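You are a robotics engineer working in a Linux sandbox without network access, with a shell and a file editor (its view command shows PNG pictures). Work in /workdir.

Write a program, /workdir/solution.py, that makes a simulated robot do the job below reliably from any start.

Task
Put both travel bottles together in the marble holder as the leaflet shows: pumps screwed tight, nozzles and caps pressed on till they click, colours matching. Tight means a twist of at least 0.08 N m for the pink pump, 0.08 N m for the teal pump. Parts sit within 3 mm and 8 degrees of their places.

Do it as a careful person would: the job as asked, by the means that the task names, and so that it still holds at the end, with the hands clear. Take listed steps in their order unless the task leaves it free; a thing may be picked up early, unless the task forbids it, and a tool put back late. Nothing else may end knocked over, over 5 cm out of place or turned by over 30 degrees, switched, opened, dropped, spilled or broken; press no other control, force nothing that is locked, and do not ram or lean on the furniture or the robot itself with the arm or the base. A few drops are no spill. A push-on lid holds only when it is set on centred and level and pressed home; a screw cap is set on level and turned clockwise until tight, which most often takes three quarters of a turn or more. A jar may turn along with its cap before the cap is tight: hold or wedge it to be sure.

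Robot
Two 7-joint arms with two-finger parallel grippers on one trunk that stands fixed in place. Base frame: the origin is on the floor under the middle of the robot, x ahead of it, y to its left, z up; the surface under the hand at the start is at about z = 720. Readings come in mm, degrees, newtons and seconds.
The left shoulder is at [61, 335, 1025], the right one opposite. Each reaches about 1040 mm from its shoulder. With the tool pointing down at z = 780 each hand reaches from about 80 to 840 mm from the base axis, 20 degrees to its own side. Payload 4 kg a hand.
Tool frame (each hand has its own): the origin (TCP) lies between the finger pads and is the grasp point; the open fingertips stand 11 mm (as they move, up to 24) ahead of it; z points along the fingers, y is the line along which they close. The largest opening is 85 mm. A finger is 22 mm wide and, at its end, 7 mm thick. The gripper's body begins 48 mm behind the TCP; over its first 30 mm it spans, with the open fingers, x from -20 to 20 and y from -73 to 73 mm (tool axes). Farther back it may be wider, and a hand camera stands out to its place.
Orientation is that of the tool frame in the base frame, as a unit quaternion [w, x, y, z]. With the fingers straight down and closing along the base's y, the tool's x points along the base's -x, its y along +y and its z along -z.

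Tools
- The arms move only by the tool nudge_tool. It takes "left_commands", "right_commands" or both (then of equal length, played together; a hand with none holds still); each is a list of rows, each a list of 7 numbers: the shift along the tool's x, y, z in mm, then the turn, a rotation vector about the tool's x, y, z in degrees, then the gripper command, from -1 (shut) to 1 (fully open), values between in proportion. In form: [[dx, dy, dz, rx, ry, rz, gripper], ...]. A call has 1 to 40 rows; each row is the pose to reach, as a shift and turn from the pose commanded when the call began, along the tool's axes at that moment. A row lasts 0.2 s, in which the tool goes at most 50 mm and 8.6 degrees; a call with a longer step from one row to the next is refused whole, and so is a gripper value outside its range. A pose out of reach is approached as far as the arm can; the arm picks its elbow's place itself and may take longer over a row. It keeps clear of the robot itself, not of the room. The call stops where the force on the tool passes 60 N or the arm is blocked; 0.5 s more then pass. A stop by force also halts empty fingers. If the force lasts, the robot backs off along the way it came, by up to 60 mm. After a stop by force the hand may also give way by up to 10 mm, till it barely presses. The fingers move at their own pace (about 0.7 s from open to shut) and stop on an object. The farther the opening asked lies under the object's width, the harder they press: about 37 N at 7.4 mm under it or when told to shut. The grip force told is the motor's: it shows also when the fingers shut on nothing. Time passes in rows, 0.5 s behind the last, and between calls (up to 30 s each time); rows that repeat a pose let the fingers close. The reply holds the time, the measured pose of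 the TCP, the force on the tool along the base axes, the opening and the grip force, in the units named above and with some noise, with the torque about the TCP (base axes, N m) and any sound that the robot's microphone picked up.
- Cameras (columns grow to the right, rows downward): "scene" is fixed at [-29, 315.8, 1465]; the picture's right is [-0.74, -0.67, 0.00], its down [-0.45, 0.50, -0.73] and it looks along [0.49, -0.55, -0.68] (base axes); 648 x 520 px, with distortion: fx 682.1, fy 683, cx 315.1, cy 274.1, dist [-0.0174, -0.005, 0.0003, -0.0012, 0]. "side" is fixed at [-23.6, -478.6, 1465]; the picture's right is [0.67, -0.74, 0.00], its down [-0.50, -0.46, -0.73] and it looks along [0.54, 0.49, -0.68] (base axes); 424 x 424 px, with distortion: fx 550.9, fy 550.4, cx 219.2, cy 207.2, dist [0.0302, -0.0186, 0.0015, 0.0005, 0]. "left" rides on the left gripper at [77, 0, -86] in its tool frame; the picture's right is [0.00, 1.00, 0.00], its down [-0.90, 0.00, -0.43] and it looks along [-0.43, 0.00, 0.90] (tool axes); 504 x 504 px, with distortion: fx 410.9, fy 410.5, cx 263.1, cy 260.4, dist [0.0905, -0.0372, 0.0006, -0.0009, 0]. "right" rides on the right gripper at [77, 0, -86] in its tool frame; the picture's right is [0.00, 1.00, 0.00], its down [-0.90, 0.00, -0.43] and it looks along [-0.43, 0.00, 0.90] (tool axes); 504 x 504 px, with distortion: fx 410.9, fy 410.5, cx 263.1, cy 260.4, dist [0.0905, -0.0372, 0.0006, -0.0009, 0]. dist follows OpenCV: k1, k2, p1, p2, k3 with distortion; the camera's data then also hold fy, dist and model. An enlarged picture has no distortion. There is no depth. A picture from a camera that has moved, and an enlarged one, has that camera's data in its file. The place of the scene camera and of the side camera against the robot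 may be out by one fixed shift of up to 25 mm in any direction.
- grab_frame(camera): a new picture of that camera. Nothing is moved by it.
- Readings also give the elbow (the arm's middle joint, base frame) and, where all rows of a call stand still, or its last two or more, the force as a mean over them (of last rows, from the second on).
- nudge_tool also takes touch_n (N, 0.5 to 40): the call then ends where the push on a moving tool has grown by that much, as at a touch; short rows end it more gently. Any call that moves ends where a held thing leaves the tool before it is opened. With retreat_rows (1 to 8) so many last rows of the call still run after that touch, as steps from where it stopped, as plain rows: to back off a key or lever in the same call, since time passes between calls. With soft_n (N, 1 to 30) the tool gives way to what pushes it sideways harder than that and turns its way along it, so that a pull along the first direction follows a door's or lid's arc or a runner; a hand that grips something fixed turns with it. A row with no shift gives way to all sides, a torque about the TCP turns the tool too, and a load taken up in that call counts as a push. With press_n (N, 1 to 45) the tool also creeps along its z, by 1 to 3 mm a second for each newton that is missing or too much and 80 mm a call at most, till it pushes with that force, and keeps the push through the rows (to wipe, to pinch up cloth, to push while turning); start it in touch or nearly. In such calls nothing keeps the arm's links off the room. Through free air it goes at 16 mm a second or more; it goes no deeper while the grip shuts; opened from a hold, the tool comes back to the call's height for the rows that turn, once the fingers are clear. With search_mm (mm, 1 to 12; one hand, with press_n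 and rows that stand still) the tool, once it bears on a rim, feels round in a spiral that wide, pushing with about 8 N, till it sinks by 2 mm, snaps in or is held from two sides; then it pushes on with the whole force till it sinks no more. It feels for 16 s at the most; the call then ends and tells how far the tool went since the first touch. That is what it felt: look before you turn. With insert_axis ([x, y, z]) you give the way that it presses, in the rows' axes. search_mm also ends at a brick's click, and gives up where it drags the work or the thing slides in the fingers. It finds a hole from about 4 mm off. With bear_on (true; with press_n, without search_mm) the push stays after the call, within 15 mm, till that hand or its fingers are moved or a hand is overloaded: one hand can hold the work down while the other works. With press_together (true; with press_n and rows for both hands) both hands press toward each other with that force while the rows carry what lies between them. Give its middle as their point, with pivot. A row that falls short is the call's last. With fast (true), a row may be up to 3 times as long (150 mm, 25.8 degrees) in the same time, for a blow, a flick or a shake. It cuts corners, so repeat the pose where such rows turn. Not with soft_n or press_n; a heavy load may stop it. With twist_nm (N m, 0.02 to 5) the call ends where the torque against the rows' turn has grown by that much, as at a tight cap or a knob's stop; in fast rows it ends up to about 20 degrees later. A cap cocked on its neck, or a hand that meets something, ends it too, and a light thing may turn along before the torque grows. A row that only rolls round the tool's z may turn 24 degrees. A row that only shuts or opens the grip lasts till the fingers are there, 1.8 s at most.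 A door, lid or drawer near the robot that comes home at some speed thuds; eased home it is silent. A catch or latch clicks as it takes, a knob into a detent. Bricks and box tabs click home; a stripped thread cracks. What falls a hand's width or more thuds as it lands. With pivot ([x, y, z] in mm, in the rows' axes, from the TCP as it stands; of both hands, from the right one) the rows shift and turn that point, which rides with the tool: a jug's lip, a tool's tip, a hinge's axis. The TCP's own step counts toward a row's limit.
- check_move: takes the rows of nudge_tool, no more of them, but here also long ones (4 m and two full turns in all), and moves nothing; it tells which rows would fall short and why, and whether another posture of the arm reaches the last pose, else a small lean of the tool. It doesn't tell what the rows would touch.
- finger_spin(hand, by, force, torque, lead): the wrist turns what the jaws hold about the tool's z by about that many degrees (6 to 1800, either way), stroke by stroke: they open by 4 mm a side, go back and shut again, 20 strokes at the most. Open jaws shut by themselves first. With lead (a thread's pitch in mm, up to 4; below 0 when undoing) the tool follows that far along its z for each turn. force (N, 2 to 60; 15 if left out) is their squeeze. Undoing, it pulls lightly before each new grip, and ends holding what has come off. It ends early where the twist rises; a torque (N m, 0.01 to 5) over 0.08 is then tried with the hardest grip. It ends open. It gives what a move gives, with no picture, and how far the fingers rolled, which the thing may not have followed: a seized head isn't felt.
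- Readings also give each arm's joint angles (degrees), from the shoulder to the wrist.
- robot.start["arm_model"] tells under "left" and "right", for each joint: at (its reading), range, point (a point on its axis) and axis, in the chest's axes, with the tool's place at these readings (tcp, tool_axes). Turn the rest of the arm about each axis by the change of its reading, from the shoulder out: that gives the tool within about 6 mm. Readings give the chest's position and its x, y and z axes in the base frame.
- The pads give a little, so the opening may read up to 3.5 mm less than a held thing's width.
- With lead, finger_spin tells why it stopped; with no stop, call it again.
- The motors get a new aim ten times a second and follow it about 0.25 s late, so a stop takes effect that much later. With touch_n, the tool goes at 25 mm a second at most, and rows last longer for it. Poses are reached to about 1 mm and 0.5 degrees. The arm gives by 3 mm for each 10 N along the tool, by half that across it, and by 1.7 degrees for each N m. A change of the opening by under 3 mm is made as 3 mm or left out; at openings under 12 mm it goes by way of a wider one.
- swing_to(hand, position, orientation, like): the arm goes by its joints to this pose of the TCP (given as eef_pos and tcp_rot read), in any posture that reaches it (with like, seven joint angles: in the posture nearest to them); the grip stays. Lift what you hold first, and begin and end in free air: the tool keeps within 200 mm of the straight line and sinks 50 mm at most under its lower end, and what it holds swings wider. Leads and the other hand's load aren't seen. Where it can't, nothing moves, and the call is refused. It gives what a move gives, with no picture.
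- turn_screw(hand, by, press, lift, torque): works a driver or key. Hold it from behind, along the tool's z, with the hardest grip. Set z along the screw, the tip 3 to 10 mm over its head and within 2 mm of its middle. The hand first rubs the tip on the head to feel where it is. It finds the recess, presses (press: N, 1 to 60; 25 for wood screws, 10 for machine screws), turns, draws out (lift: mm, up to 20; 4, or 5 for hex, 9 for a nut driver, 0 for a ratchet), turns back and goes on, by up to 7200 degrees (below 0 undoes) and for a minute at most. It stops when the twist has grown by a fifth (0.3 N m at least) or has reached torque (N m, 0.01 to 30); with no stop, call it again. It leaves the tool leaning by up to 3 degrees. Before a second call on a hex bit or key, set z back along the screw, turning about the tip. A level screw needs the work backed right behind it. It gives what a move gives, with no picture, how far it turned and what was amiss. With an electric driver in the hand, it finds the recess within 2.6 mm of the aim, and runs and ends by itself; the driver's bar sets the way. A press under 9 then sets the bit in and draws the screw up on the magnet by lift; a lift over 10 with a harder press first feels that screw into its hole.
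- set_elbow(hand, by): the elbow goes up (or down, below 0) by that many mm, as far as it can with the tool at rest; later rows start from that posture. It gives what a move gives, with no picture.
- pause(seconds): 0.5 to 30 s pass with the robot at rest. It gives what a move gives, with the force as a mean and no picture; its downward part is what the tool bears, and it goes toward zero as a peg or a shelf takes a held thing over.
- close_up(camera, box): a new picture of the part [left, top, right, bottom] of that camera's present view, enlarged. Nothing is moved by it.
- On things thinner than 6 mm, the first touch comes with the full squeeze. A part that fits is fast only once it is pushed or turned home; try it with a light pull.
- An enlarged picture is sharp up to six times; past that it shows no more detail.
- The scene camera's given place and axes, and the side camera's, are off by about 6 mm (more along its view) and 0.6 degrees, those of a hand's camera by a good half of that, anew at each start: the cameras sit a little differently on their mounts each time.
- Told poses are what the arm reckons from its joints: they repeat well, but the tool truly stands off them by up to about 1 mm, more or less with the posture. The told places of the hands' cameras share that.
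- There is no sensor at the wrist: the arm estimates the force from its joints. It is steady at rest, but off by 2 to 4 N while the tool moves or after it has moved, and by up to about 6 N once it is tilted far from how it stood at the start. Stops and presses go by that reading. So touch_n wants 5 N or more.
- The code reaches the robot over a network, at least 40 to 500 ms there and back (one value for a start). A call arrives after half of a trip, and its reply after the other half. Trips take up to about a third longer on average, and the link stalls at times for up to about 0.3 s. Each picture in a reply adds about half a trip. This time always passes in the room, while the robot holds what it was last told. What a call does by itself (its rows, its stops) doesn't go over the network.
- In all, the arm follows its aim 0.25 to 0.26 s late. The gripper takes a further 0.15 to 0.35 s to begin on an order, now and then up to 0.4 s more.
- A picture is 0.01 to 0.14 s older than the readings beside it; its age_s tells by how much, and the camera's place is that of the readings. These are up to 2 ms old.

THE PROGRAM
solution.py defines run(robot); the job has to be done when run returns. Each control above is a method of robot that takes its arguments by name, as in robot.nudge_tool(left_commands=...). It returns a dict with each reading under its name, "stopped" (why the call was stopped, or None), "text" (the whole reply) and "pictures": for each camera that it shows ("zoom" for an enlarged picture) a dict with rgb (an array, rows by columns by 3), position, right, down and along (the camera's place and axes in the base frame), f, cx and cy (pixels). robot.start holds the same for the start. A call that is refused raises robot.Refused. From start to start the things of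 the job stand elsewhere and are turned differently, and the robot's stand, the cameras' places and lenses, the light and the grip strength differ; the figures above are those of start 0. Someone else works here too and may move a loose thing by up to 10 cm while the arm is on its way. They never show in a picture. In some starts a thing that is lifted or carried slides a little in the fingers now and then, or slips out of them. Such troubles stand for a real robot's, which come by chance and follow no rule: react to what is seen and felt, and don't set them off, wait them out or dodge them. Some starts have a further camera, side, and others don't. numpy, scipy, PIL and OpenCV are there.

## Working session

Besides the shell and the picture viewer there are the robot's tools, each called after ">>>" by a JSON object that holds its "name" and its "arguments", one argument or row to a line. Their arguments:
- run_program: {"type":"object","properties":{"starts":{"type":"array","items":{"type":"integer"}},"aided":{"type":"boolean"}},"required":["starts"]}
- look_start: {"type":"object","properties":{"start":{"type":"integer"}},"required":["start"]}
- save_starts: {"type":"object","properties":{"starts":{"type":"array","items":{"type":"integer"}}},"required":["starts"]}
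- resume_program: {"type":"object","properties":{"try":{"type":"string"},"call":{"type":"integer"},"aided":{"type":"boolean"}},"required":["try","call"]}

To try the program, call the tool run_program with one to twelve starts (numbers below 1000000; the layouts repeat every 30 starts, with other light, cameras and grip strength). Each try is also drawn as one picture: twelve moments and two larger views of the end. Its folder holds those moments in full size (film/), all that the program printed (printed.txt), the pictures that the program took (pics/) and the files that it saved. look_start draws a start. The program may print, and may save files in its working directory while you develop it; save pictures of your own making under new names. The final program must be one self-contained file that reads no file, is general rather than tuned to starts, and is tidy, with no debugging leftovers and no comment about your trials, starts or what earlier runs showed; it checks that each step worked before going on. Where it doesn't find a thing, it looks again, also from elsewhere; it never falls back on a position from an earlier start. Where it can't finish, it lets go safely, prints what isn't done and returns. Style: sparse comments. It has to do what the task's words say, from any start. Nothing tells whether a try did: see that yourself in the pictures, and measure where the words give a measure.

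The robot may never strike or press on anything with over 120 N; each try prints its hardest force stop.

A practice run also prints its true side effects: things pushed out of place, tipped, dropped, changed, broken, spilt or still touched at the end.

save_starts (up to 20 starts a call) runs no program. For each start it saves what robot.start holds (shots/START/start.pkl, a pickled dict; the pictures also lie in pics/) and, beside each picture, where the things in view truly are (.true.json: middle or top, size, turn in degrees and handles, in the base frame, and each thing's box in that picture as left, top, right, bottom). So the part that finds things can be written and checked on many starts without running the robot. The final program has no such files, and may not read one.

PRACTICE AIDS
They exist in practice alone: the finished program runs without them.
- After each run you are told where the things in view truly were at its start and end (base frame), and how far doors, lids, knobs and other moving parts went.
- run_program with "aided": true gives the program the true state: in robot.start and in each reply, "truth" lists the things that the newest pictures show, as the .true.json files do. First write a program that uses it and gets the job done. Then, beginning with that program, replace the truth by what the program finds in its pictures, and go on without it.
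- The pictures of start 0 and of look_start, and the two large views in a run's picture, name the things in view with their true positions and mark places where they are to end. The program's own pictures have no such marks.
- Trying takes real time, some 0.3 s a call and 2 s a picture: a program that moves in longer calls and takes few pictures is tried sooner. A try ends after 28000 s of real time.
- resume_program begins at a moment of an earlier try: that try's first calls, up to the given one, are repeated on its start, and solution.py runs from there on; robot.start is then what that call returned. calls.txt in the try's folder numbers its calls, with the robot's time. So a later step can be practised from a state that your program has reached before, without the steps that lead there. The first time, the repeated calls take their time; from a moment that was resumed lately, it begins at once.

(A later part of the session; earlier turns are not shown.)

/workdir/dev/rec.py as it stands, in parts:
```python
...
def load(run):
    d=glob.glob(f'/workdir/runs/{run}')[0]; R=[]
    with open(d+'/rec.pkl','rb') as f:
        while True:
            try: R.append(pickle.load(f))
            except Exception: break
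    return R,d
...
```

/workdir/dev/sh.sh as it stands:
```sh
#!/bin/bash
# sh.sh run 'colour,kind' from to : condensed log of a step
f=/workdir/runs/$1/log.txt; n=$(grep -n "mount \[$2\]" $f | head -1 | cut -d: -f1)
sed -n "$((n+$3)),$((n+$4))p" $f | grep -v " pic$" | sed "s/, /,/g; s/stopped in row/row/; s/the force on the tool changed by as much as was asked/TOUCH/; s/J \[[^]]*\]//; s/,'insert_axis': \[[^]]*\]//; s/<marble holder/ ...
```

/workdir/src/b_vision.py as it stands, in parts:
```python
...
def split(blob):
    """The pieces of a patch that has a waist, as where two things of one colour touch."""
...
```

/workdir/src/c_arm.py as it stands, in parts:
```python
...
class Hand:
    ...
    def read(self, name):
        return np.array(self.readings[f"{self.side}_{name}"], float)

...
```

```bash
cd /workdir; grep "#199 " runs/031_start39/log.txt | cut -c150-420; sed -n 199,199p runs/031_start39/calls.txt | cut -c1-100; python - <<'EOF'
exec(open('/workdir/dev/rec.py').read().split("if __name__")[0])
R,d=load('031_start39'); print({k:v for k,v in R[199][2].items() if 'reach' in k}, R[199][2]['left_elbow'], R[199][2]['right_eef_pos'], R[199][2]['right_elbow'])
EOF
grep -h "out of reach" runs/02[5-9]*/log.txt runs/03*/log.txt | sed "s/.*'row [0-9]* (row [0-9]*: //" | cut -c1-80 | sort | uniq -c; echo; dev/sh.sh 031_start59 pink,bottle 8 52 170 | grep -v "touch_n\|-> True <"; grep -A1 "^survey" runs/031_start59/log.txt | head -0; grep -m1 "marble holder" runs/031_start59/log.txt | cut -c1-50; grep "twist_nm" -A1 runs/031_start59/log.txt | grep -o "Mz [-0-9.]*\|stopped" | tr '\n' ' '
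```

```text
, approached as far as the arm can': 'row 6 (row 6: the arm would meet the other arm; short by 6.0 mm and 0.0 degrees)'}
199 461.4 s nudge_tool
{'left hand out of reach, approached as far as the arm can': 'row 6 (row 6: the arm would meet the other arm; short by 6.0 mm and 0.0 degrees)'} [172.0, -14.0, 1238.9] [300.3, -480.0, 1080.2] [33.9, -319.8, 1445.1]
      1     . #1003 set_elbow l {'by': 150} 1792.2 [457.0, 57.9, 975.6] F [0.5, -0.4, -0
      1     . #159 set_elbow l {'by': 150} 296.7 [392.1, 130.4, 975.4] F [1.2, -0.2, -0.
      1     . #161 set_elbow l {'by': 150} 322.1 [530.6, 70.5, 975.4] F [-0.8, 0.3, 0.4]
      1     . #217 set_elbow l {'by': 150} 417.8 [530.4, 70.1, 975.4] F [-0.5, 0.3, -0.1
      1     . #258 set_elbow l {'by': 150} 639.6 [510.0, 66.3, 975.1] F [0.6, -0.4, 1.5]
      1     . #273 set_elbow l {'by': 150} 513.6 [530.5, 70.6, 975.2] F [0.5, 0.0, -0.2]
      1     . #330 set_elbow l {'by': 150} 611.9 [530.3, 70.5, 975.3] F [-0.4, 0.4, -0.5
      1     . #386 set_elbow l {'by': 150} 707.4 [530.8, 70.9, 975.7] F [-1.6, 1.3, -1.7
      1     . #442 set_elbow l {'by': 150} 803.0 [530.8, 70.4, 975.4] F [0.3, 1.0, -0.7]
      1     . #461 set_elbow l {'by': 150} 950.5 [456.9, 57.6, 975.8] F [-0.5, 0.0, 0.5]
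      1     . #499 set_elbow l {'by': 150} 901.0 [530.6, 70.8, 975.7] F [-0.3, 1.5, -0.1
      1     . #551 set_elbow l {'by': 150} 1092.2 [457.1, 57.7, 975.7] F [0.6, -0.2, 0.3
      1     . #641 set_elbow l {'by': 150} 1233.8 [456.9, 58.2, 975.7] F [-0.3, 0.3, 0.8
      1     . #732 set_elbow l {'by': 150} 1376.4 [456.8, 58.1, 976.0] F [0.3, 0.1, 0.3]
      1     . #822 set_elbow l {'by': 150} 1510.6 [457.2, 57.7, 975.9] F [0.3, -0.2, 1.1
      1     . #913 set_elbow l {'by': 150} 1655.3 [456.8, 57.9, 975.7] F [0.3, -0.1, 1.0
      1    . #105 set_elbow r {'by': 150} 185.8 [625.0, -130.7, 867.6] F [0.8, 0.2, 1.0]
      1    . #146 set_elbow l {'by': 150} 269.1 [319.6, -17.2, 865.2] F [-0.7, 0.2, 0.9]
      1    . #166 set_elbow r {'by': 150} 329.5 [467.4, 103.2, 865.3] F [1.6, 0.4, 0.2] 
      1    . #188 set_elbow l {'by': 150} 447.2 [366.7, -35.5, 865.8] F [-0.6, 1.1, 0.1]
      1    . #200 set_elbow r {'by': 150} 441.6 [345.1, 43.6, 865.8] F [0.5, -0.2, -0.9]
      1    . #208 set_elbow r {'by': 150} 463.6 [315.0, -7.7, 865.2] F [0.0, -0.3, -0.9]
      1    . #223 set_elbow r {'by': 150} 544.7 [551.8, -55.9, 865.5] F [-0.1, 1.8, -1.4
      1    . #228 set_elbow l {'by': 150} 579.2 [395.9, 40.1, 865.8] F [-0.3, 0.2, 0.7] 
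      1    . #239 set_elbow l {'by': 150} 588.6 [396.7, 40.9, 865.5] F [0.6, 0.0, 0.9] M
      1    . #254 set_elbow l {'by': 150} 583.4 [470.3, -22.7, 993.8] F [0.5, -1.0, -0.6
      1    . #283 set_elbow l {'by': 150} 715.4 [580.6, 106.7, 969.3] F [0.8, -0.3, 1.9]
      1    . #318 set_elbow l {'by': 150} 717.7 [397.8, 39.6, 865.4] F [-0.2, -0.2, -0.2
      1    . #372 set_elbow l {'by': 150} 887.8 [476.1, -20.8, 975.9] F [-1.3, 0.5, -2.2
      1    . #374 set_elbow l {'by': 150} 879.7 [565.2, -59.4, 865.8] F [2.9, -1.8, 0.5]
      1    . #382 set_elbow r {'by': 150} 825.9 [446.7, 74.0, 975.7] F [-0.5, 2.2, 1.4] 
      1    . #383 set_elbow l {'by': 150} 833.7 [504.9, -23.4, 984.6] F [0.2, 0.4, -0.3]
      1    . #405 set_elbow l {'by': 150} 874.9 [444.6, 100.2, 976.2] F [0.2, 0.0, 0.6] 
      1    . #462 set_elbow r {'by': 150} 1002.8 [392.6, 17.0, 865.5] F [0.6, -0.3, -0.5
      1    . #510 set_elbow r {'by': 150} 1294.9 [603.9, -157.9, 865.2] F [-0.5, -0.5, -
      1    . #99 set_elbow r {'by': 150} 189.6 [466.6, 103.4, 865.2] F [0.9, -0.2, -1.1]
      1   . #112 set_elbow l {'by': 150} 245.7 [415.7, -115.0, 847.5] F [-0.9, -2.4, -1.
      1   . #121 set_elbow l {'by': 150} 226.0 [509.0, 120.1, 976.1] F [-0.9, 0.2, -0.7]
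      1   . #125 set_elbow l {'by': 150} 219.4 [462.2, 44.5, 867.4] F [0.5, 1.9, 0.8] Mz
      1   . #125 set_elbow l {'by': 150} 264.2 [478.6, 76.6, 976.2] F [0.2, 0.2, -0.2] M
      1   . #126 set_elbow l {'by': 150} 211.7 [441.3, -149.3, 867.5] F [2.0, -1.4, 1.5]
      1   . #127 set_elbow r {'by': 150} 235.2 [360.1, -166.1, 868.1] F [1.3, 0.1, -0.2]
      1   . #127 set_elbow r {'by': 150} 235.7 [590.0, -161.7, 867.1] F [-0.1, 2.5, -0.1
      1   . #128 set_elbow l {'by': 150} 223.4 [452.2, -175.1, 867.4] F [1.7, -0.3, -0.7
      1   . #129 set_elbow r {'by': 150} 265.8 [400.3, -94.7, 975.8] F [-0.2, -0.9, 1.4]
      1   . #131 set_elbow l {'by': 150} 227.2 [389.8, -208.9, 867.8] F [1.4, 0.2, -0.3]
      1   . #134 set_elbow r {'by': 150} 307.6 [436.2, 159.4, 868.0] F [-1.8, -1.6, 2.0]
      1   . #136 set_elbow l {'by': 150} 233.9 [451.7, -174.5, 867.9] F [-0.5, 0.7, 0.1]
      1   . #138 set_elbow l {'by': 150} 268.1 [349.2, -100.5, 846.8] F [-1.4, -0.4, -0.
      1   . #139 set_elbow l {'by': 150} 315.9 [412.6, -113.6, 865.5] F [-0.9, -1.1, -0.
      1   . #141 set_elbow r {'by': 150} 259.0 [504.7, -47.4, 843.0] F [-1.9, -0.5, -0.6
      1   . #145 set_elbow r {'by': 150} 281.3 [614.2, 0.4, 866.9] F [1.9, 0.6, 0.9] Mz 
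      1   . #145 set_elbow r {'by': 150} 281.5 [600.4, -15.3, 866.5] F [1.3, -0.4, 0.3] 
      1   . #147 set_elbow l {'by': 150} 268.9 [550.7, -44.5, 866.3] F [-0.7, 0.0, 2.5] 
      1   . #147 set_elbow l {'by': 150} 302.9 [600.1, 54.1, 866.5] F [-4.5, -1.0, 1.8] 
      1   . #148 set_elbow l {'by': 150} 648.3 [478.5, 261.1, 866.2] F [1.5, 2.6, -1.6] 
      1   . #149 set_elbow r {'by': 150} 281.1 [446.0, 54.6, 866.8] F [-0.9, 0.2, 0.1] M
      1   . #152 set_elbow l {'by': 150} 293.7 [604.3, 286.0, 890.0] F [-3.8, -0.5, -2.2
      1   . #154 set_elbow l {'by': 150} 277.9 [549.6, -44.3, 866.8] F [1.6, -1.1, 2.9] 
      1   . #154 set_elbow r {'by': 150} 268.8 [384.5, -127.8, 891.3] F [-0.5, -0.2, -0.
      1   . #158 set_elbow l {'by': 150} 278.1 [583.3, 286.0, 890.4] F [0.8, -2.5, -2.2]
      1   . #166 set_elbow r {'by': 150} 348.5 [389.8, -104.9, 856.1] F [-0.5, 1.8, 0.5]
      1   . #169 set_elbow r {'by': 150} 409.7 [421.4, -273.5, 867.5] F [-1.2, -1.2, 1.2
      1   . #173 set_elbow l {'by': 150} 373.8 [455.3, 119.3, 866.0] F [-1.3, -1.0, -0.7
      1   . #173 set_elbow r {'by': 150} 365.1 [416.4, -151.8, 867.7] F [0.5, -1.1, 0.7]
      1   . #176 set_elbow r {'by': 150} 450.6 [395.0, -115.2, 862.1] F [0.4, 0.1, 0.0] 
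      1   . #179 set_elbow l {'by': 150} 436.9 [518.3, 70.6, 861.2] F [1.6, 0.4, 0.0] Mz
      1   . #180 set_elbow l {'by': 150} 378.1 [454.7, 120.0, 866.2] F [-1.6, -0.8, -0.7
      1   . #190 set_elbow l {'by': 150} 475.5 [492.4, 81.3, 866.2] F [3.6, 0.1, 0.2] Mz
      1   . #193 set_elbow r {'by': 150} 449.6 [604.8, -92.3, 866.5] F [-1.7, -1.0, -4.8
      1   . #194 set_elbow l {'by': 150} 463.9 [512.8, -79.7, 867.7] F [-1.7, 1.0, -0.9]
      1   . #199 set_elbow r {'by': 150} 456.5 [460.1, -183.4, 907.1] F [1.8, 1.4, 0.1] 
      1   . #201 set_elbow l {'by': 150} 461.9 [548.6, 14.5, 976.1] F [0.3, -1.1, -1.3] 
      1   . #201 set_elbow r {'by': 150} 465.5 [517.7, -75.2, 861.5] F [-1.6, -0.1, 0.2]
      1   . #202 set_elbow r {'by': 150} 493.7 [555.8, -169.6, 867.2] F [-1.5, 0.6, -0.1
      1   . #203 set_elbow l {'by': 150} 334.8 [451.2, -174.3, 868.2] F [-0.1, 0.3, 1.3]
      1   . #208 set_elbow l {'by': 150} 482.0 [291.0, -128.1, 867.6] F [-0.1, 0.5, -2.8
      1   . #209 set_elbow r {'by': 150} 487.5 [461.1, 23.9, 866.9] F [-0.1, 0.9, -0.9] 
      1   . #218 set_elbow r {'by': 150} 508.5 [544.8, -10.5, 862.3] F [0.0, 0.7, 0.7] M
      1   . #221 set_elbow l {'by': 150} 378.1 [550.4, -44.9, 866.2] F [0.5, -1.3, 1.3] 
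      1   . #235 set_elbow r {'by': 150} 511.4 [346.2, -104.8, 907.1] F [0.2, -0.4, -1.6
      1   . #239 set_elbow l {'by': 150} 418.3 [548.1, -5.1, 866.2] F [1.3, -0.5, 1.7] M
      1   . #243 set_elbow r {'by': 150} 602.2 [580.7, 24.9, 866.7] F [-4.4, 1.1, 0.2] M
      1   . #245 set_elbow l {'by': 150} 565.5 [539.1, 92.1, 905.1] F [0.3, 2.1, -2.7] M
      1   . #251 set_elbow r {'by': 150} 603.8 [500.0, -187.8, 865.7] F [-0.8, -1.0, 1.0
      1   . #255 set_elbow r {'by': 150} 654.9 [535.0, 24.8, 866.2] F [0.3, 1.8, -1.3] M
      1   . #261 set_elbow r {'by': 150} 607.1 [498.8, -187.9, 865.8] F [0.3, -0.7, 0.6]
      1   . #269 set_elbow r {'by': 150} 567.6 [555.7, -169.6, 868.0] F [0.3, -1.1, 0.8]
      1   . #282 set_elbow l {'by': 150} 754.8 [409.6, -18.4, 975.4] F [1.1, -0.7, -0.9]
      1   . #341 set_elbow r {'by': 150} 831.1 [370.1, -115.1, 975.2] F [-0.6, -2.1, -0.
      1   . #344 set_elbow r {'by': 150} 836.8 [345.5, -125.5, 975.2] F [1.5, 0.5, 0.0] 
      1   . #381 set_elbow r {'by': 150} 928.4 [392.9, -8.6, 865.6] F [1.1, -0.1, 0.2] M
      1   . #404 set_elbow l {'by': 150} 1001.0 [650.0, -45.1, 867.2] F [-1.5, -0.3, -0.
      1   . #91 set_elbow r {'by': 150} 189.7 [651.7, -287.3, 884.4] F [0.8, -0.1, -1.0]
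      1   . #91 set_elbow r {'by': 150} 192.6 [656.3, -289.1, 883.5] F [2.4, 0.2, -1.3] 
      1   . #95 set_elbow r {'by': 150} 189.3 [389.2, -133.8, 976.5] F [0.0, 0.5, 0.6] M
      1  . #14 set_elbow l {'by': 150} 31.2 [490.7, 120.1, 1011.1] F [-0.8, 0.4, -1.4] M
      1  . #5 set_elbow l {'by': 150} 19.6 [652.0, 30.3, 1008.7] F [-0.6, 0.2, 0.4] Mz 0
      1  . #55 set_elbow r {'by': 150} 84.6 [356.8, 1.6, 965.7] F [-1.4, 0.0, -0.7] Mz -
      1  . #56 set_elbow r {'by': 150} 104.9 [500.7, -109.9, 965.5] F [0.3, 0.1, -0.8] M
      1  . #56 set_elbow r {'by': 150} 92.0 [349.2, -64.9, 965.6] F [-1.2, 0.3, 1.5] Mz 
      1  . #56 set_elbow r {'by': 150} 92.0 [422.7, -84.8, 965.6] F [0.6, -0.1, 1.1] Mz 
      1  . #56 set_elbow r {'by': 150} 95.8 [383.1, -51.0, 965.8] F [-0.7, -1.7, -0.4] M
      1  . #56 set_elbow r {'by': 150} 98.5 [419.9, -88.3, 965.8] F [-0.8, 0.7, 1.5] Mz 
      1  . #57 set_elbow r {'by': 150} 102.6 [317.3, 7.3, 965.7] F [-0.7, -1.1, 1.5] Mz 
      1  . #57 set_elbow r {'by': 150} 102.7 [433.6, -101.7, 965.5] F [-2.4, 1.8, -0.6] 
      1  . #57 set_elbow r {'by': 150} 108.2 [449.7, -213.6, 875.3] F [-0.4, -0.1, 1.1] 
      1  . #57 set_elbow r {'by': 150} 109.8 [542.6, -171.1, 875.2] F [-1.3, -1.4, 1.3] 
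      1  . #57 set_elbow r {'by': 150} 119.0 [377.8, -93.0, 966.1] F [-1.6, -1.4, 3.0] M
      1  . #57 set_elbow r {'by': 150} 86.5 [417.9, 71.2, 876.2] F [-1.9, 1.4, 0.7] Mz 0
      1  . #57 set_elbow r {'by': 150} 93.0 [421.9, -81.8, 965.7] F [-0.5, 0.1, -0.1] Mz
      1  . #57 set_elbow r {'by': 150} 95.2 [445.5, 27.0, 965.7] F [0.7, 0.1, -0.5] Mz 0
      1  . #57 set_elbow r {'by': 150} 95.5 [419.5, 73.7, 875.5] F [-0.2, 0.5, -0.2] Mz 
      1  . #57 set_elbow r {'by': 150} 98.0 [409.6, 1.4, 964.9] F [0.2, -1.4, 0.5] Mz -0
      1  . #57 set_elbow r {'by': 150} 99.0 [353.3, -59.2, 965.7] F [0.1, -1.8, 0.4] Mz 
      1  . #57 set_elbow r {'by': 150} 99.1 [353.6, -59.3, 965.8] F [-0.4, -1.1, 0.5] Mz
      1  . #58 set_elbow r {'by': 150} 104.2 [517.1, -25.7, 875.3] F [-1.5, 0.0, 0.8] Mz
      1  . #58 set_elbow r {'by': 150} 104.5 [535.4, -174.6, 875.7] F [-0.2, -0.2, 0.3] 
      1  . #58 set_elbow r {'by': 150} 89.8 [473.7, -38.4, 875.8] F [1.0, 0.0, -0.5] Mz 
      1  . #58 set_elbow r {'by': 150} 90.3 [410.2, -32.0, 875.8] F [-0.8, 0.7, 1.1] Mz 
      1  . #58 set_elbow r {'by': 150} 90.3 [410.9, -32.1, 875.6] F [-0.9, 1.3, 0.6] Mz 
      1  . #58 set_elbow r {'by': 150} 92.9 [508.2, -131.1, 875.7] F [0.8, 2.6, -0.5] Mz
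      1  . #58 set_elbow r {'by': 150} 93.1 [507.9, -131.4, 875.6] F [1.0, 2.4, -0.6] Mz
      1  . #59 set_elbow r {'by': 150} 100.9 [505.4, -133.8, 876.0] F [1.4, -1.1, -0.1] 
      1  . #59 set_elbow r {'by': 150} 112.4 [521.6, -130.9, 875.3] F [0.1, -0.4, 0.7] M
      1  . #59 set_elbow r {'by': 150} 95.0 [508.4, -136.5, 875.6] F [1.5, -1.6, 0.9] Mz
      1  . #59 set_elbow r {'by': 150} 97.4 [481.0, -35.6, 875.1] F [2.4, 1.4, 3.5] Mz 0
      1  . #60 set_elbow r {'by': 150} 101.1 [521.2, -75.8, 965.9] F [-0.1, -0.3, 1.1] M
      1  . #60 set_elbow r {'by': 150} 102.8 [442.4, 3.6, 965.6] F [-1.4, 1.2, -0.7] Mz 
      1  . #60 set_elbow r {'by': 150} 125.3 [402.5, -109.4, 875.3] F [-0.7, -1.2, 1.0] 
      1  . #60 set_elbow r {'by': 150} 92.0 [280.3, 40.0, 965.7] F [-2.2, 1.2, -1.2] Mz 
      1  . #60 set_elbow r {'by': 150} 92.9 [570.2, -173.6, 965.5] F [1.7, -0.9, 2.0] Mz
      1  . #60 set_elbow r {'by': 150} 96.5 [426.3, 41.1, 965.4] F [-1.4, -0.9, 0.0] Mz 
      1  . #61 set_elbow r {'by': 150} 100.7 [382.9, 131.0, 965.3] F [2.0, 1.1, -0.2] Mz
      1  . #61 set_elbow r {'by': 150} 107.1 [343.6, -31.3, 965.5] F [2.3, 0.7, 1.7] Mz 
      1  . #62 set_elbow r {'by': 150} 100.9 [357.5, -27.6, 965.7] F [-0.3, 0.1, 0.2] Mz
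      1  . #62 set_elbow r {'by': 150} 106.6 [336.9, 45.8, 965.9] F [-3.0, -0.5, -2.3] M
      1  . #62 set_elbow r {'by': 150} 107.2 [281.5, -15.2, 965.4] F [-0.2, -1.1, -1.4] 
      1  . #62 set_elbow r {'by': 150} 107.4 [281.4, -14.7, 965.5] F [-0.1, -0.9, -1.3] 
      1  . #62 set_elbow r {'by': 150} 111.7 [230.1, 37.5, 965.4] F [-0.5, -0.3, 0.6] Mz
      1  . #62 set_elbow r {'by': 150} 112.1 [363.4, -43.1, 966.0] F [-2.4, 1.4, 0.4] Mz
      1  . #70 set_elbow l {'by': 150} 141.5 [368.0, -36.4, 965.7] F [-0.1, 1.2, 1.1] Mz
      1  . #71 set_elbow l {'by': 150} 117.3 [490.2, 59.0, 965.9] F [-0.5, -1.2, -0.3] M
      1  . #71 set_elbow l {'by': 150} 118.4 [451.2, 23.3, 966.1] F [2.1, 1.1, -0.4] Mz 
      1  . #71 set_elbow l {'by': 150} 119.0 [350.9, 44.8, 965.4] F [0.6, -2.2, 0.5] Mz 
      1  . #71 set_elbow l {'by': 150} 119.2 [386.0, 25.6, 965.7] F [1.5, -1.4, 1.4] Mz 
      1  . #71 set_elbow l {'by': 150} 119.7 [385.6, 26.3, 966.1] F [0.9, -1.3, 1.2] Mz 
      1  . #71 set_elbow l {'by': 150} 123.1 [368.4, 142.5, 966.4] F [-0.9, -0.1, -0.3] 
      1  . #71 set_elbow l {'by': 150} 123.1 [491.4, 28.7, 965.6] F [0.4, 0.1, -1.6] Mz 
      1  . #71 set_elbow l {'by': 150} 125.5 [351.4, -28.3, 966.2] F [0.5, 0.0, -1.1] Mz
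      1  . #71 set_elbow l {'by': 150} 130.2 [302.1, 73.4, 965.5] F [-0.5, 0.2, -0.3] Mz
      1  . #71 set_elbow l {'by': 150} 135.7 [455.5, 55.1, 966.1] F [-0.8, -1.2, 0.2] Mz
      1  . #71 set_elbow l {'by': 150} 136.5 [491.8, 28.6, 965.7] F [1.1, -0.6, 0.7] Mz 
      1  . #72 set_elbow l {'by': 150} 127.4 [450.9, 22.1, 965.9] F [0.4, -0.9, -1.3] Mz
      1  . #72 set_elbow l {'by': 150} 128.7 [442.2, 63.5, 965.7] F [1.1, -0.8, -0.4] Mz
      1  . #72 set_elbow l {'by': 150} 131.4 [503.6, 57.0, 966.0] F [-0.1, 0.9, -1.2] Mz
      1  . #72 set_elbow l {'by': 150} 146.3 [478.0, 69.3, 875.7] F [-0.4, 0.1, -0.5] Mz
      1  . #73 set_elbow l {'by': 150} 124.7 [534.0, 111.5, 875.6] F [-1.2, -0.7, 1.1] M
      1  . #73 set_elbow l {'by': 150} 124.7 [534.2, 111.4, 875.8] F [-0.9, -0.7, 1.3] M
      1  . #73 set_elbow l {'by': 150} 127.4 [425.7, -39.1, 966.1] F [-0.3, 0.1, 0.5] Mz
      1  . #73 set_elbow l {'by': 150} 132.6 [396.7, 181.5, 875.6] F [-2.0, -0.7, -1.4] 
      1  . #73 set_elbow l {'by': 150} 135.1 [357.8, -5.0, 966.2] F [-0.9, 0.9, 0.0] Mz 
      1  . #73 set_elbow l {'by': 150} 135.3 [357.9, -5.0, 965.5] F [-0.8, 0.7, 0.2] Mz 
      1  . #73 set_elbow l {'by': 150} 160.1 [379.6, 83.2, 965.6] F [1.3, 0.8, -0.6] Mz 
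      1  . #74 set_elbow l {'by': 150} 121.3 [324.5, 67.4, 965.3] F [-3.4, 2.4, 0.6] Mz 
      1  . #74 set_elbow l {'by': 150} 126.2 [531.5, 109.4, 875.8] F [1.6, -0.2, 1.6] Mz
      1  . #74 set_elbow l {'by': 150} 127.5 [391.8, 160.5, 875.9] F [-0.7, -0.3, 0.7] M
      1  . #74 set_elbow l {'by': 150} 132.8 [324.1, 67.7, 965.5] F [-0.9, 0.3, -0.2] Mz
      1  . #74 set_elbow l {'by': 150} 137.8 [392.4, 158.0, 875.6] F [1.0, 0.3, 0.0] Mz 
      1  . #74 set_elbow l {'by': 150} 144.3 [376.4, -66.2, 965.7] F [0.2, 1.4, -0.8] Mz
      1  . #74 set_elbow l {'by': 150} 144.6 [504.0, 124.6, 875.7] F [-0.3, 0.4, -0.8] M
      1  . #74 set_elbow l {'by': 150} 147.8 [503.4, 124.0, 875.7] F [0.7, -0.2, 1.5] Mz
      1  . #74 set_elbow l {'by': 150} 420.8 [398.2, 98.5, 965.8] F [-1.3, 0.7, -0.8] Mz
      1  . #75 set_elbow l {'by': 150} 132.7 [476.9, 147.9, 875.7] F [-1.3, -1.8, 0.8] M
      1  . #75 set_elbow l {'by': 150} 134.3 [410.7, 67.4, 965.1] F [-0.2, 0.1, -0.7] Mz
      1  . #75 set_elbow l {'by': 150} 138.1 [408.2, 43.1, 965.8] F [0.6, 0.6, 0.3] Mz 0
      1  . #76 set_elbow l {'by': 150} 124.5 [427.8, 2.4, 965.9] F [0.4, -1.2, 0.2] Mz 0
      1  . #76 set_elbow l {'by': 150} 125.8 [383.1, -27.3, 965.6] F [-1.5, 1.3, 1.3] Mz
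      1  . #76 set_elbow l {'by': 150} 125.9 [277.8, 3.1, 965.9] F [0.0, -0.9, 0.6] Mz -
      1  . #76 set_elbow l {'by': 150} 126.4 [313.3, -17.8, 965.7] F [0.0, 0.7, -1.0] Mz
      1  . #76 set_elbow l {'by': 150} 126.8 [313.0, -17.6, 965.9] F [-0.1, 0.0, -0.6] M
      1  . #76 set_elbow l {'by': 150} 133.2 [264.8, -60.7, 965.4] F [-0.2, 1.4, 0.2] Mz
      1  . #76 set_elbow l {'by': 150} 138.2 [226.7, 34.4, 965.6] F [-1.2, 0.4, 0.8] Mz 
      1  . #76 set_elbow l {'by': 150} 145.3 [531.4, 150.7, 875.9] F [-0.6, 0.2, 1.0] Mz
      1  . #77 set_elbow l {'by': 150} 131.9 [305.6, 84.6, 965.9] F [-1.5, 0.7, 0.5] Mz 
      1  . #77 set_elbow l {'by': 150} 135.3 [382.8, -28.9, 965.7] F [-0.3, -2.1, 0.1] M
      1  . #78 set_elbow l {'by': 150} 135.9 [351.5, -80.9, 965.9] F [1.1, -0.1, 0.2] Mz
      1  . #78 set_elbow l {'by': 150} 170.3 [312.1, 32.3, 965.4] F [0.7, 3.1, -1.6] Mz 
      1  . #80 set_elbow l {'by': 150} 146.1 [338.4, -5.3, 965.4] F [0.2, 1.1, -0.2] Mz 
      1 . #1 set_elbow l {'by': 150} 1.5 [509.0, 190.8, 975.4] F [0.1, 0.6, 0.3] Mz 0.0 
      1 . #1 set_elbow l {'by': 150} 1.5 [511.6, 183.0, 971.3] F [0.4, 0.3, 0.2] Mz 0.09
      1 . #1 set_elbow l {'by': 150} 1.7 [433.3, 154.5, 1066.0] F [-0.3, -0.7, -0.4] Mz 
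      1 . #1 set_elbow l {'by': 150} 2.1 [458.5, 290.4, 1023.9] F [-0.9, 0.2, 1.9] Mz -0
      1 . #1 set_elbow l {'by': 150} 2.1 [559.6, 418.7, 968.2] F [-0.2, 0.0, -1.2] Mz 0.
      2 . #1 set_elbow l {'by': 150} 2.3 [540.3, 285.0, 969.3] F [-0.4, 0.4, -0.5] Mz -0
      1 . #1 set_elbow l {'by': 150} 2.4 [469.1, 272.0, 1014.2] F [-0.4, -0.8, 0.9] Mz -
      1 . #1 set_elbow l {'by': 150} 2.4 [495.6, 385.0, 988.6] F [-0.8, 0.5, 0.6] Mz -0.
      1 . #1 set_elbow l {'by': 150} 2.4 [563.5, 284.0, 967.5] F [-1.7, -1.0, 0.1] Mz 0.
      1 . #1 set_elbow l {'by': 150} 2.5 [493.7, 228.6, 995.2] F [1.7, 1.5, -1.2] Mz -0.
      1 . #1 set_elbow l {'by': 150} 2.7 [475.9, 262.7, 1052.0] F [0.4, 0.1, -0.3] Mz 0.
      1 . #1 set_elbow l {'by': 150} 3.0 [489.4, 235.5, 1027.4] F [0.1, -1.2, 1.1] Mz 0.
      1 . #1 set_elbow r {'by': 150} 1.5 [507.0, -415.5, 1008.6] F [1.1, 0.1, 0.0] Mz 0.
      1 . #1 set_elbow r {'by': 150} 1.7 [497.4, -219.7, 983.4] F [0.6, 0.5, -0.5] Mz -0
      1 . #1 set_elbow r {'by': 150} 1.7 [512.2, -464.2, 981.1] F [-0.8, 0.9, 0.4] Mz 0.
      1 . #1 set_elbow r {'by': 150} 1.9 [530.4, -231.8, 1001.6] F [-0.7, 1.0, 0.5] Mz -
      1 . #1 set_elbow r {'by': 150} 2.1 [562.7, -354.1, 988.0] F [0.1, -0.6, -0.4] Mz -
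      1 . #1 set_elbow r {'by': 150} 2.2 [467.4, -277.6, 1074.2] F [-0.5, 0.7, -0.7] Mz 
      1 . #1 set_elbow r {'by': 150} 2.2 [491.7, -231.3, 1060.0] F [1.0, -1.1, -0.6] Mz 
      1 . #1 set_elbow r {'by': 150} 2.4 [481.9, -251.0, 1030.9] F [-0.2, 2.1, 1.7] Mz 0
      1 . #1 set_elbow r {'by': 150} 2.4 [482.0, -250.9, 1030.9] F [-0.3, 2.1, 1.7] Mz 0
      1 . #1 set_elbow r {'by': 150} 2.5 [492.1, -230.9, 995.1] F [0.9, -0.3, 0.0] Mz 0.
      1 . #1 set_elbow r {'by': 150} 2.5 [494.3, -224.5, 1046.7] F [-1.1, 0.0, 1.8] Mz -
      1 . #1 set_elbow r {'by': 150} 2.5 [497.0, -220.3, 986.4] F [0.9, 0.6, 1.2] Mz 0.0
      1 . #1 set_elbow r {'by': 150} 2.6 [461.9, -286.0, 1060.8] F [0.1, -1.0, 0.7] Mz -
      1 . #1 set_elbow r {'by': 150} 2.6 [494.3, -224.3, 1046.6] F [-0.7, 0.3, 1.5] Mz -
      1 . #1 set_elbow r {'by': 150} 2.7 [454.4, -298.7, 1068.1] F [0.2, -0.2, 0.4] Mz -
      1 . #1 set_elbow r {'by': 150} 2.9 [468.5, -275.9, 1011.8] F [-1.0, 0.2, -0.9] Mz 
      1 . #1 set_elbow r {'by': 150} 2.9 [584.8, -402.6, 968.3] F [-1.5, -0.4, 0.3] Mz -
      1 . #1 set_elbow r {'by': 150} 3.0 [498.1, -218.9, 1008.2] F [-0.1, -0.3, 1.0] Mz 
      1 . #1 set_elbow r {'by': 150} 3.3 [487.3, -240.9, 1038.1] F [-1.1, -1.4, -1.1] Mz
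      1 . #1 set_elbow r {'by': 150} 3.4 [484.8, -244.3, 1040.9] F [0.5, -1.1, 1.1] Mz -
      1 . #2 set_elbow r {'by': 150} 3.2 [503.7, -203.0, 1052.1] F [-1.4, -0.4, 1.2] Mz 
      1 . #2 set_elbow r {'by': 150} 3.7 [505.4, -201.2, 1018.4] F [-0.2, -1.1, -1.6] Mz
      1 . #2 set_elbow r {'by': 150} 3.8 [495.0, -223.9, 1035.0] F [-0.4, -0.1, 1.0] Mz 
      2 . #2 set_elbow r {'by': 150} 3.9 [500.2, -212.4, 992.7] F [0.7, 0.2, -0.5] Mz -0
      1 . #2 set_elbow r {'by': 150} 4.2 [500.0, -213.2, 1051.8] F [-1.3, 0.3, -0.6] Mz 
      1 . #2 set_elbow r {'by': 150} 4.6 [479.2, -256.1, 1018.6] F [0.4, 0.6, -0.7] Mz -
      1 . #2 set_elbow r {'by': 150} 4.6 [508.7, -190.7, 1035.2] F [0.6, 0.0, 0.2] Mz -0
      2 the arm would meet the other arm; short by 3.0 mm and 0.0 degrees)'}
      1 the arm would meet the other arm; short by 4.0 mm and 0.0 degrees)'}
      2 the arm would meet the other arm; short by 5.0 mm and 0.0 degrees)'}
      3 the arm would meet the other arm; short by 6.0 mm and 0.0 degrees)'}

  -> True Grip([-0.4,0.0,33.1],0.0)
 set_on right
  !! the pink bottle slipped out of the fingers
recover
 search [pink,bottle] [625.6,-237.7,720.0]
  update [V,V,V,V] 4
   -> [[teal,pump],[wood,rest],[pink,bottle],[pink,cap],[teal,nozzle]] 
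mount [pink,bottle]
 make_room <pink bottle [669.5,-180.5,737.0] y80 l90.0>
  pick <teal pump [627.4,-139.7,733.5] y100 l90.0> G(28,right,P([626.2,-132.8,750.8],280,0),41) 
 -> [[teal,pump],[pink,pump],[pink,cap],[pink,nozz
Mz 0.12 Mz -0.03 Mz 0.15 Mz -0.01 Mz 0.09 Mz -0.08 Mz 0.09 Mz -0.07 Mz 0.16 Mz -0.02 Mz 0.18 Mz 0.03 Mz 0.05 Mz -0.12 
```

```bash
cd /workdir; python dev/rec.py 031_start59 $(grep -A22 "search \[pink,bottle\]" runs/031_start59/log.txt | grep "pic$" | head -3 | sed 's/.*#//; s/ pic//')
```

```text
(no output)
```

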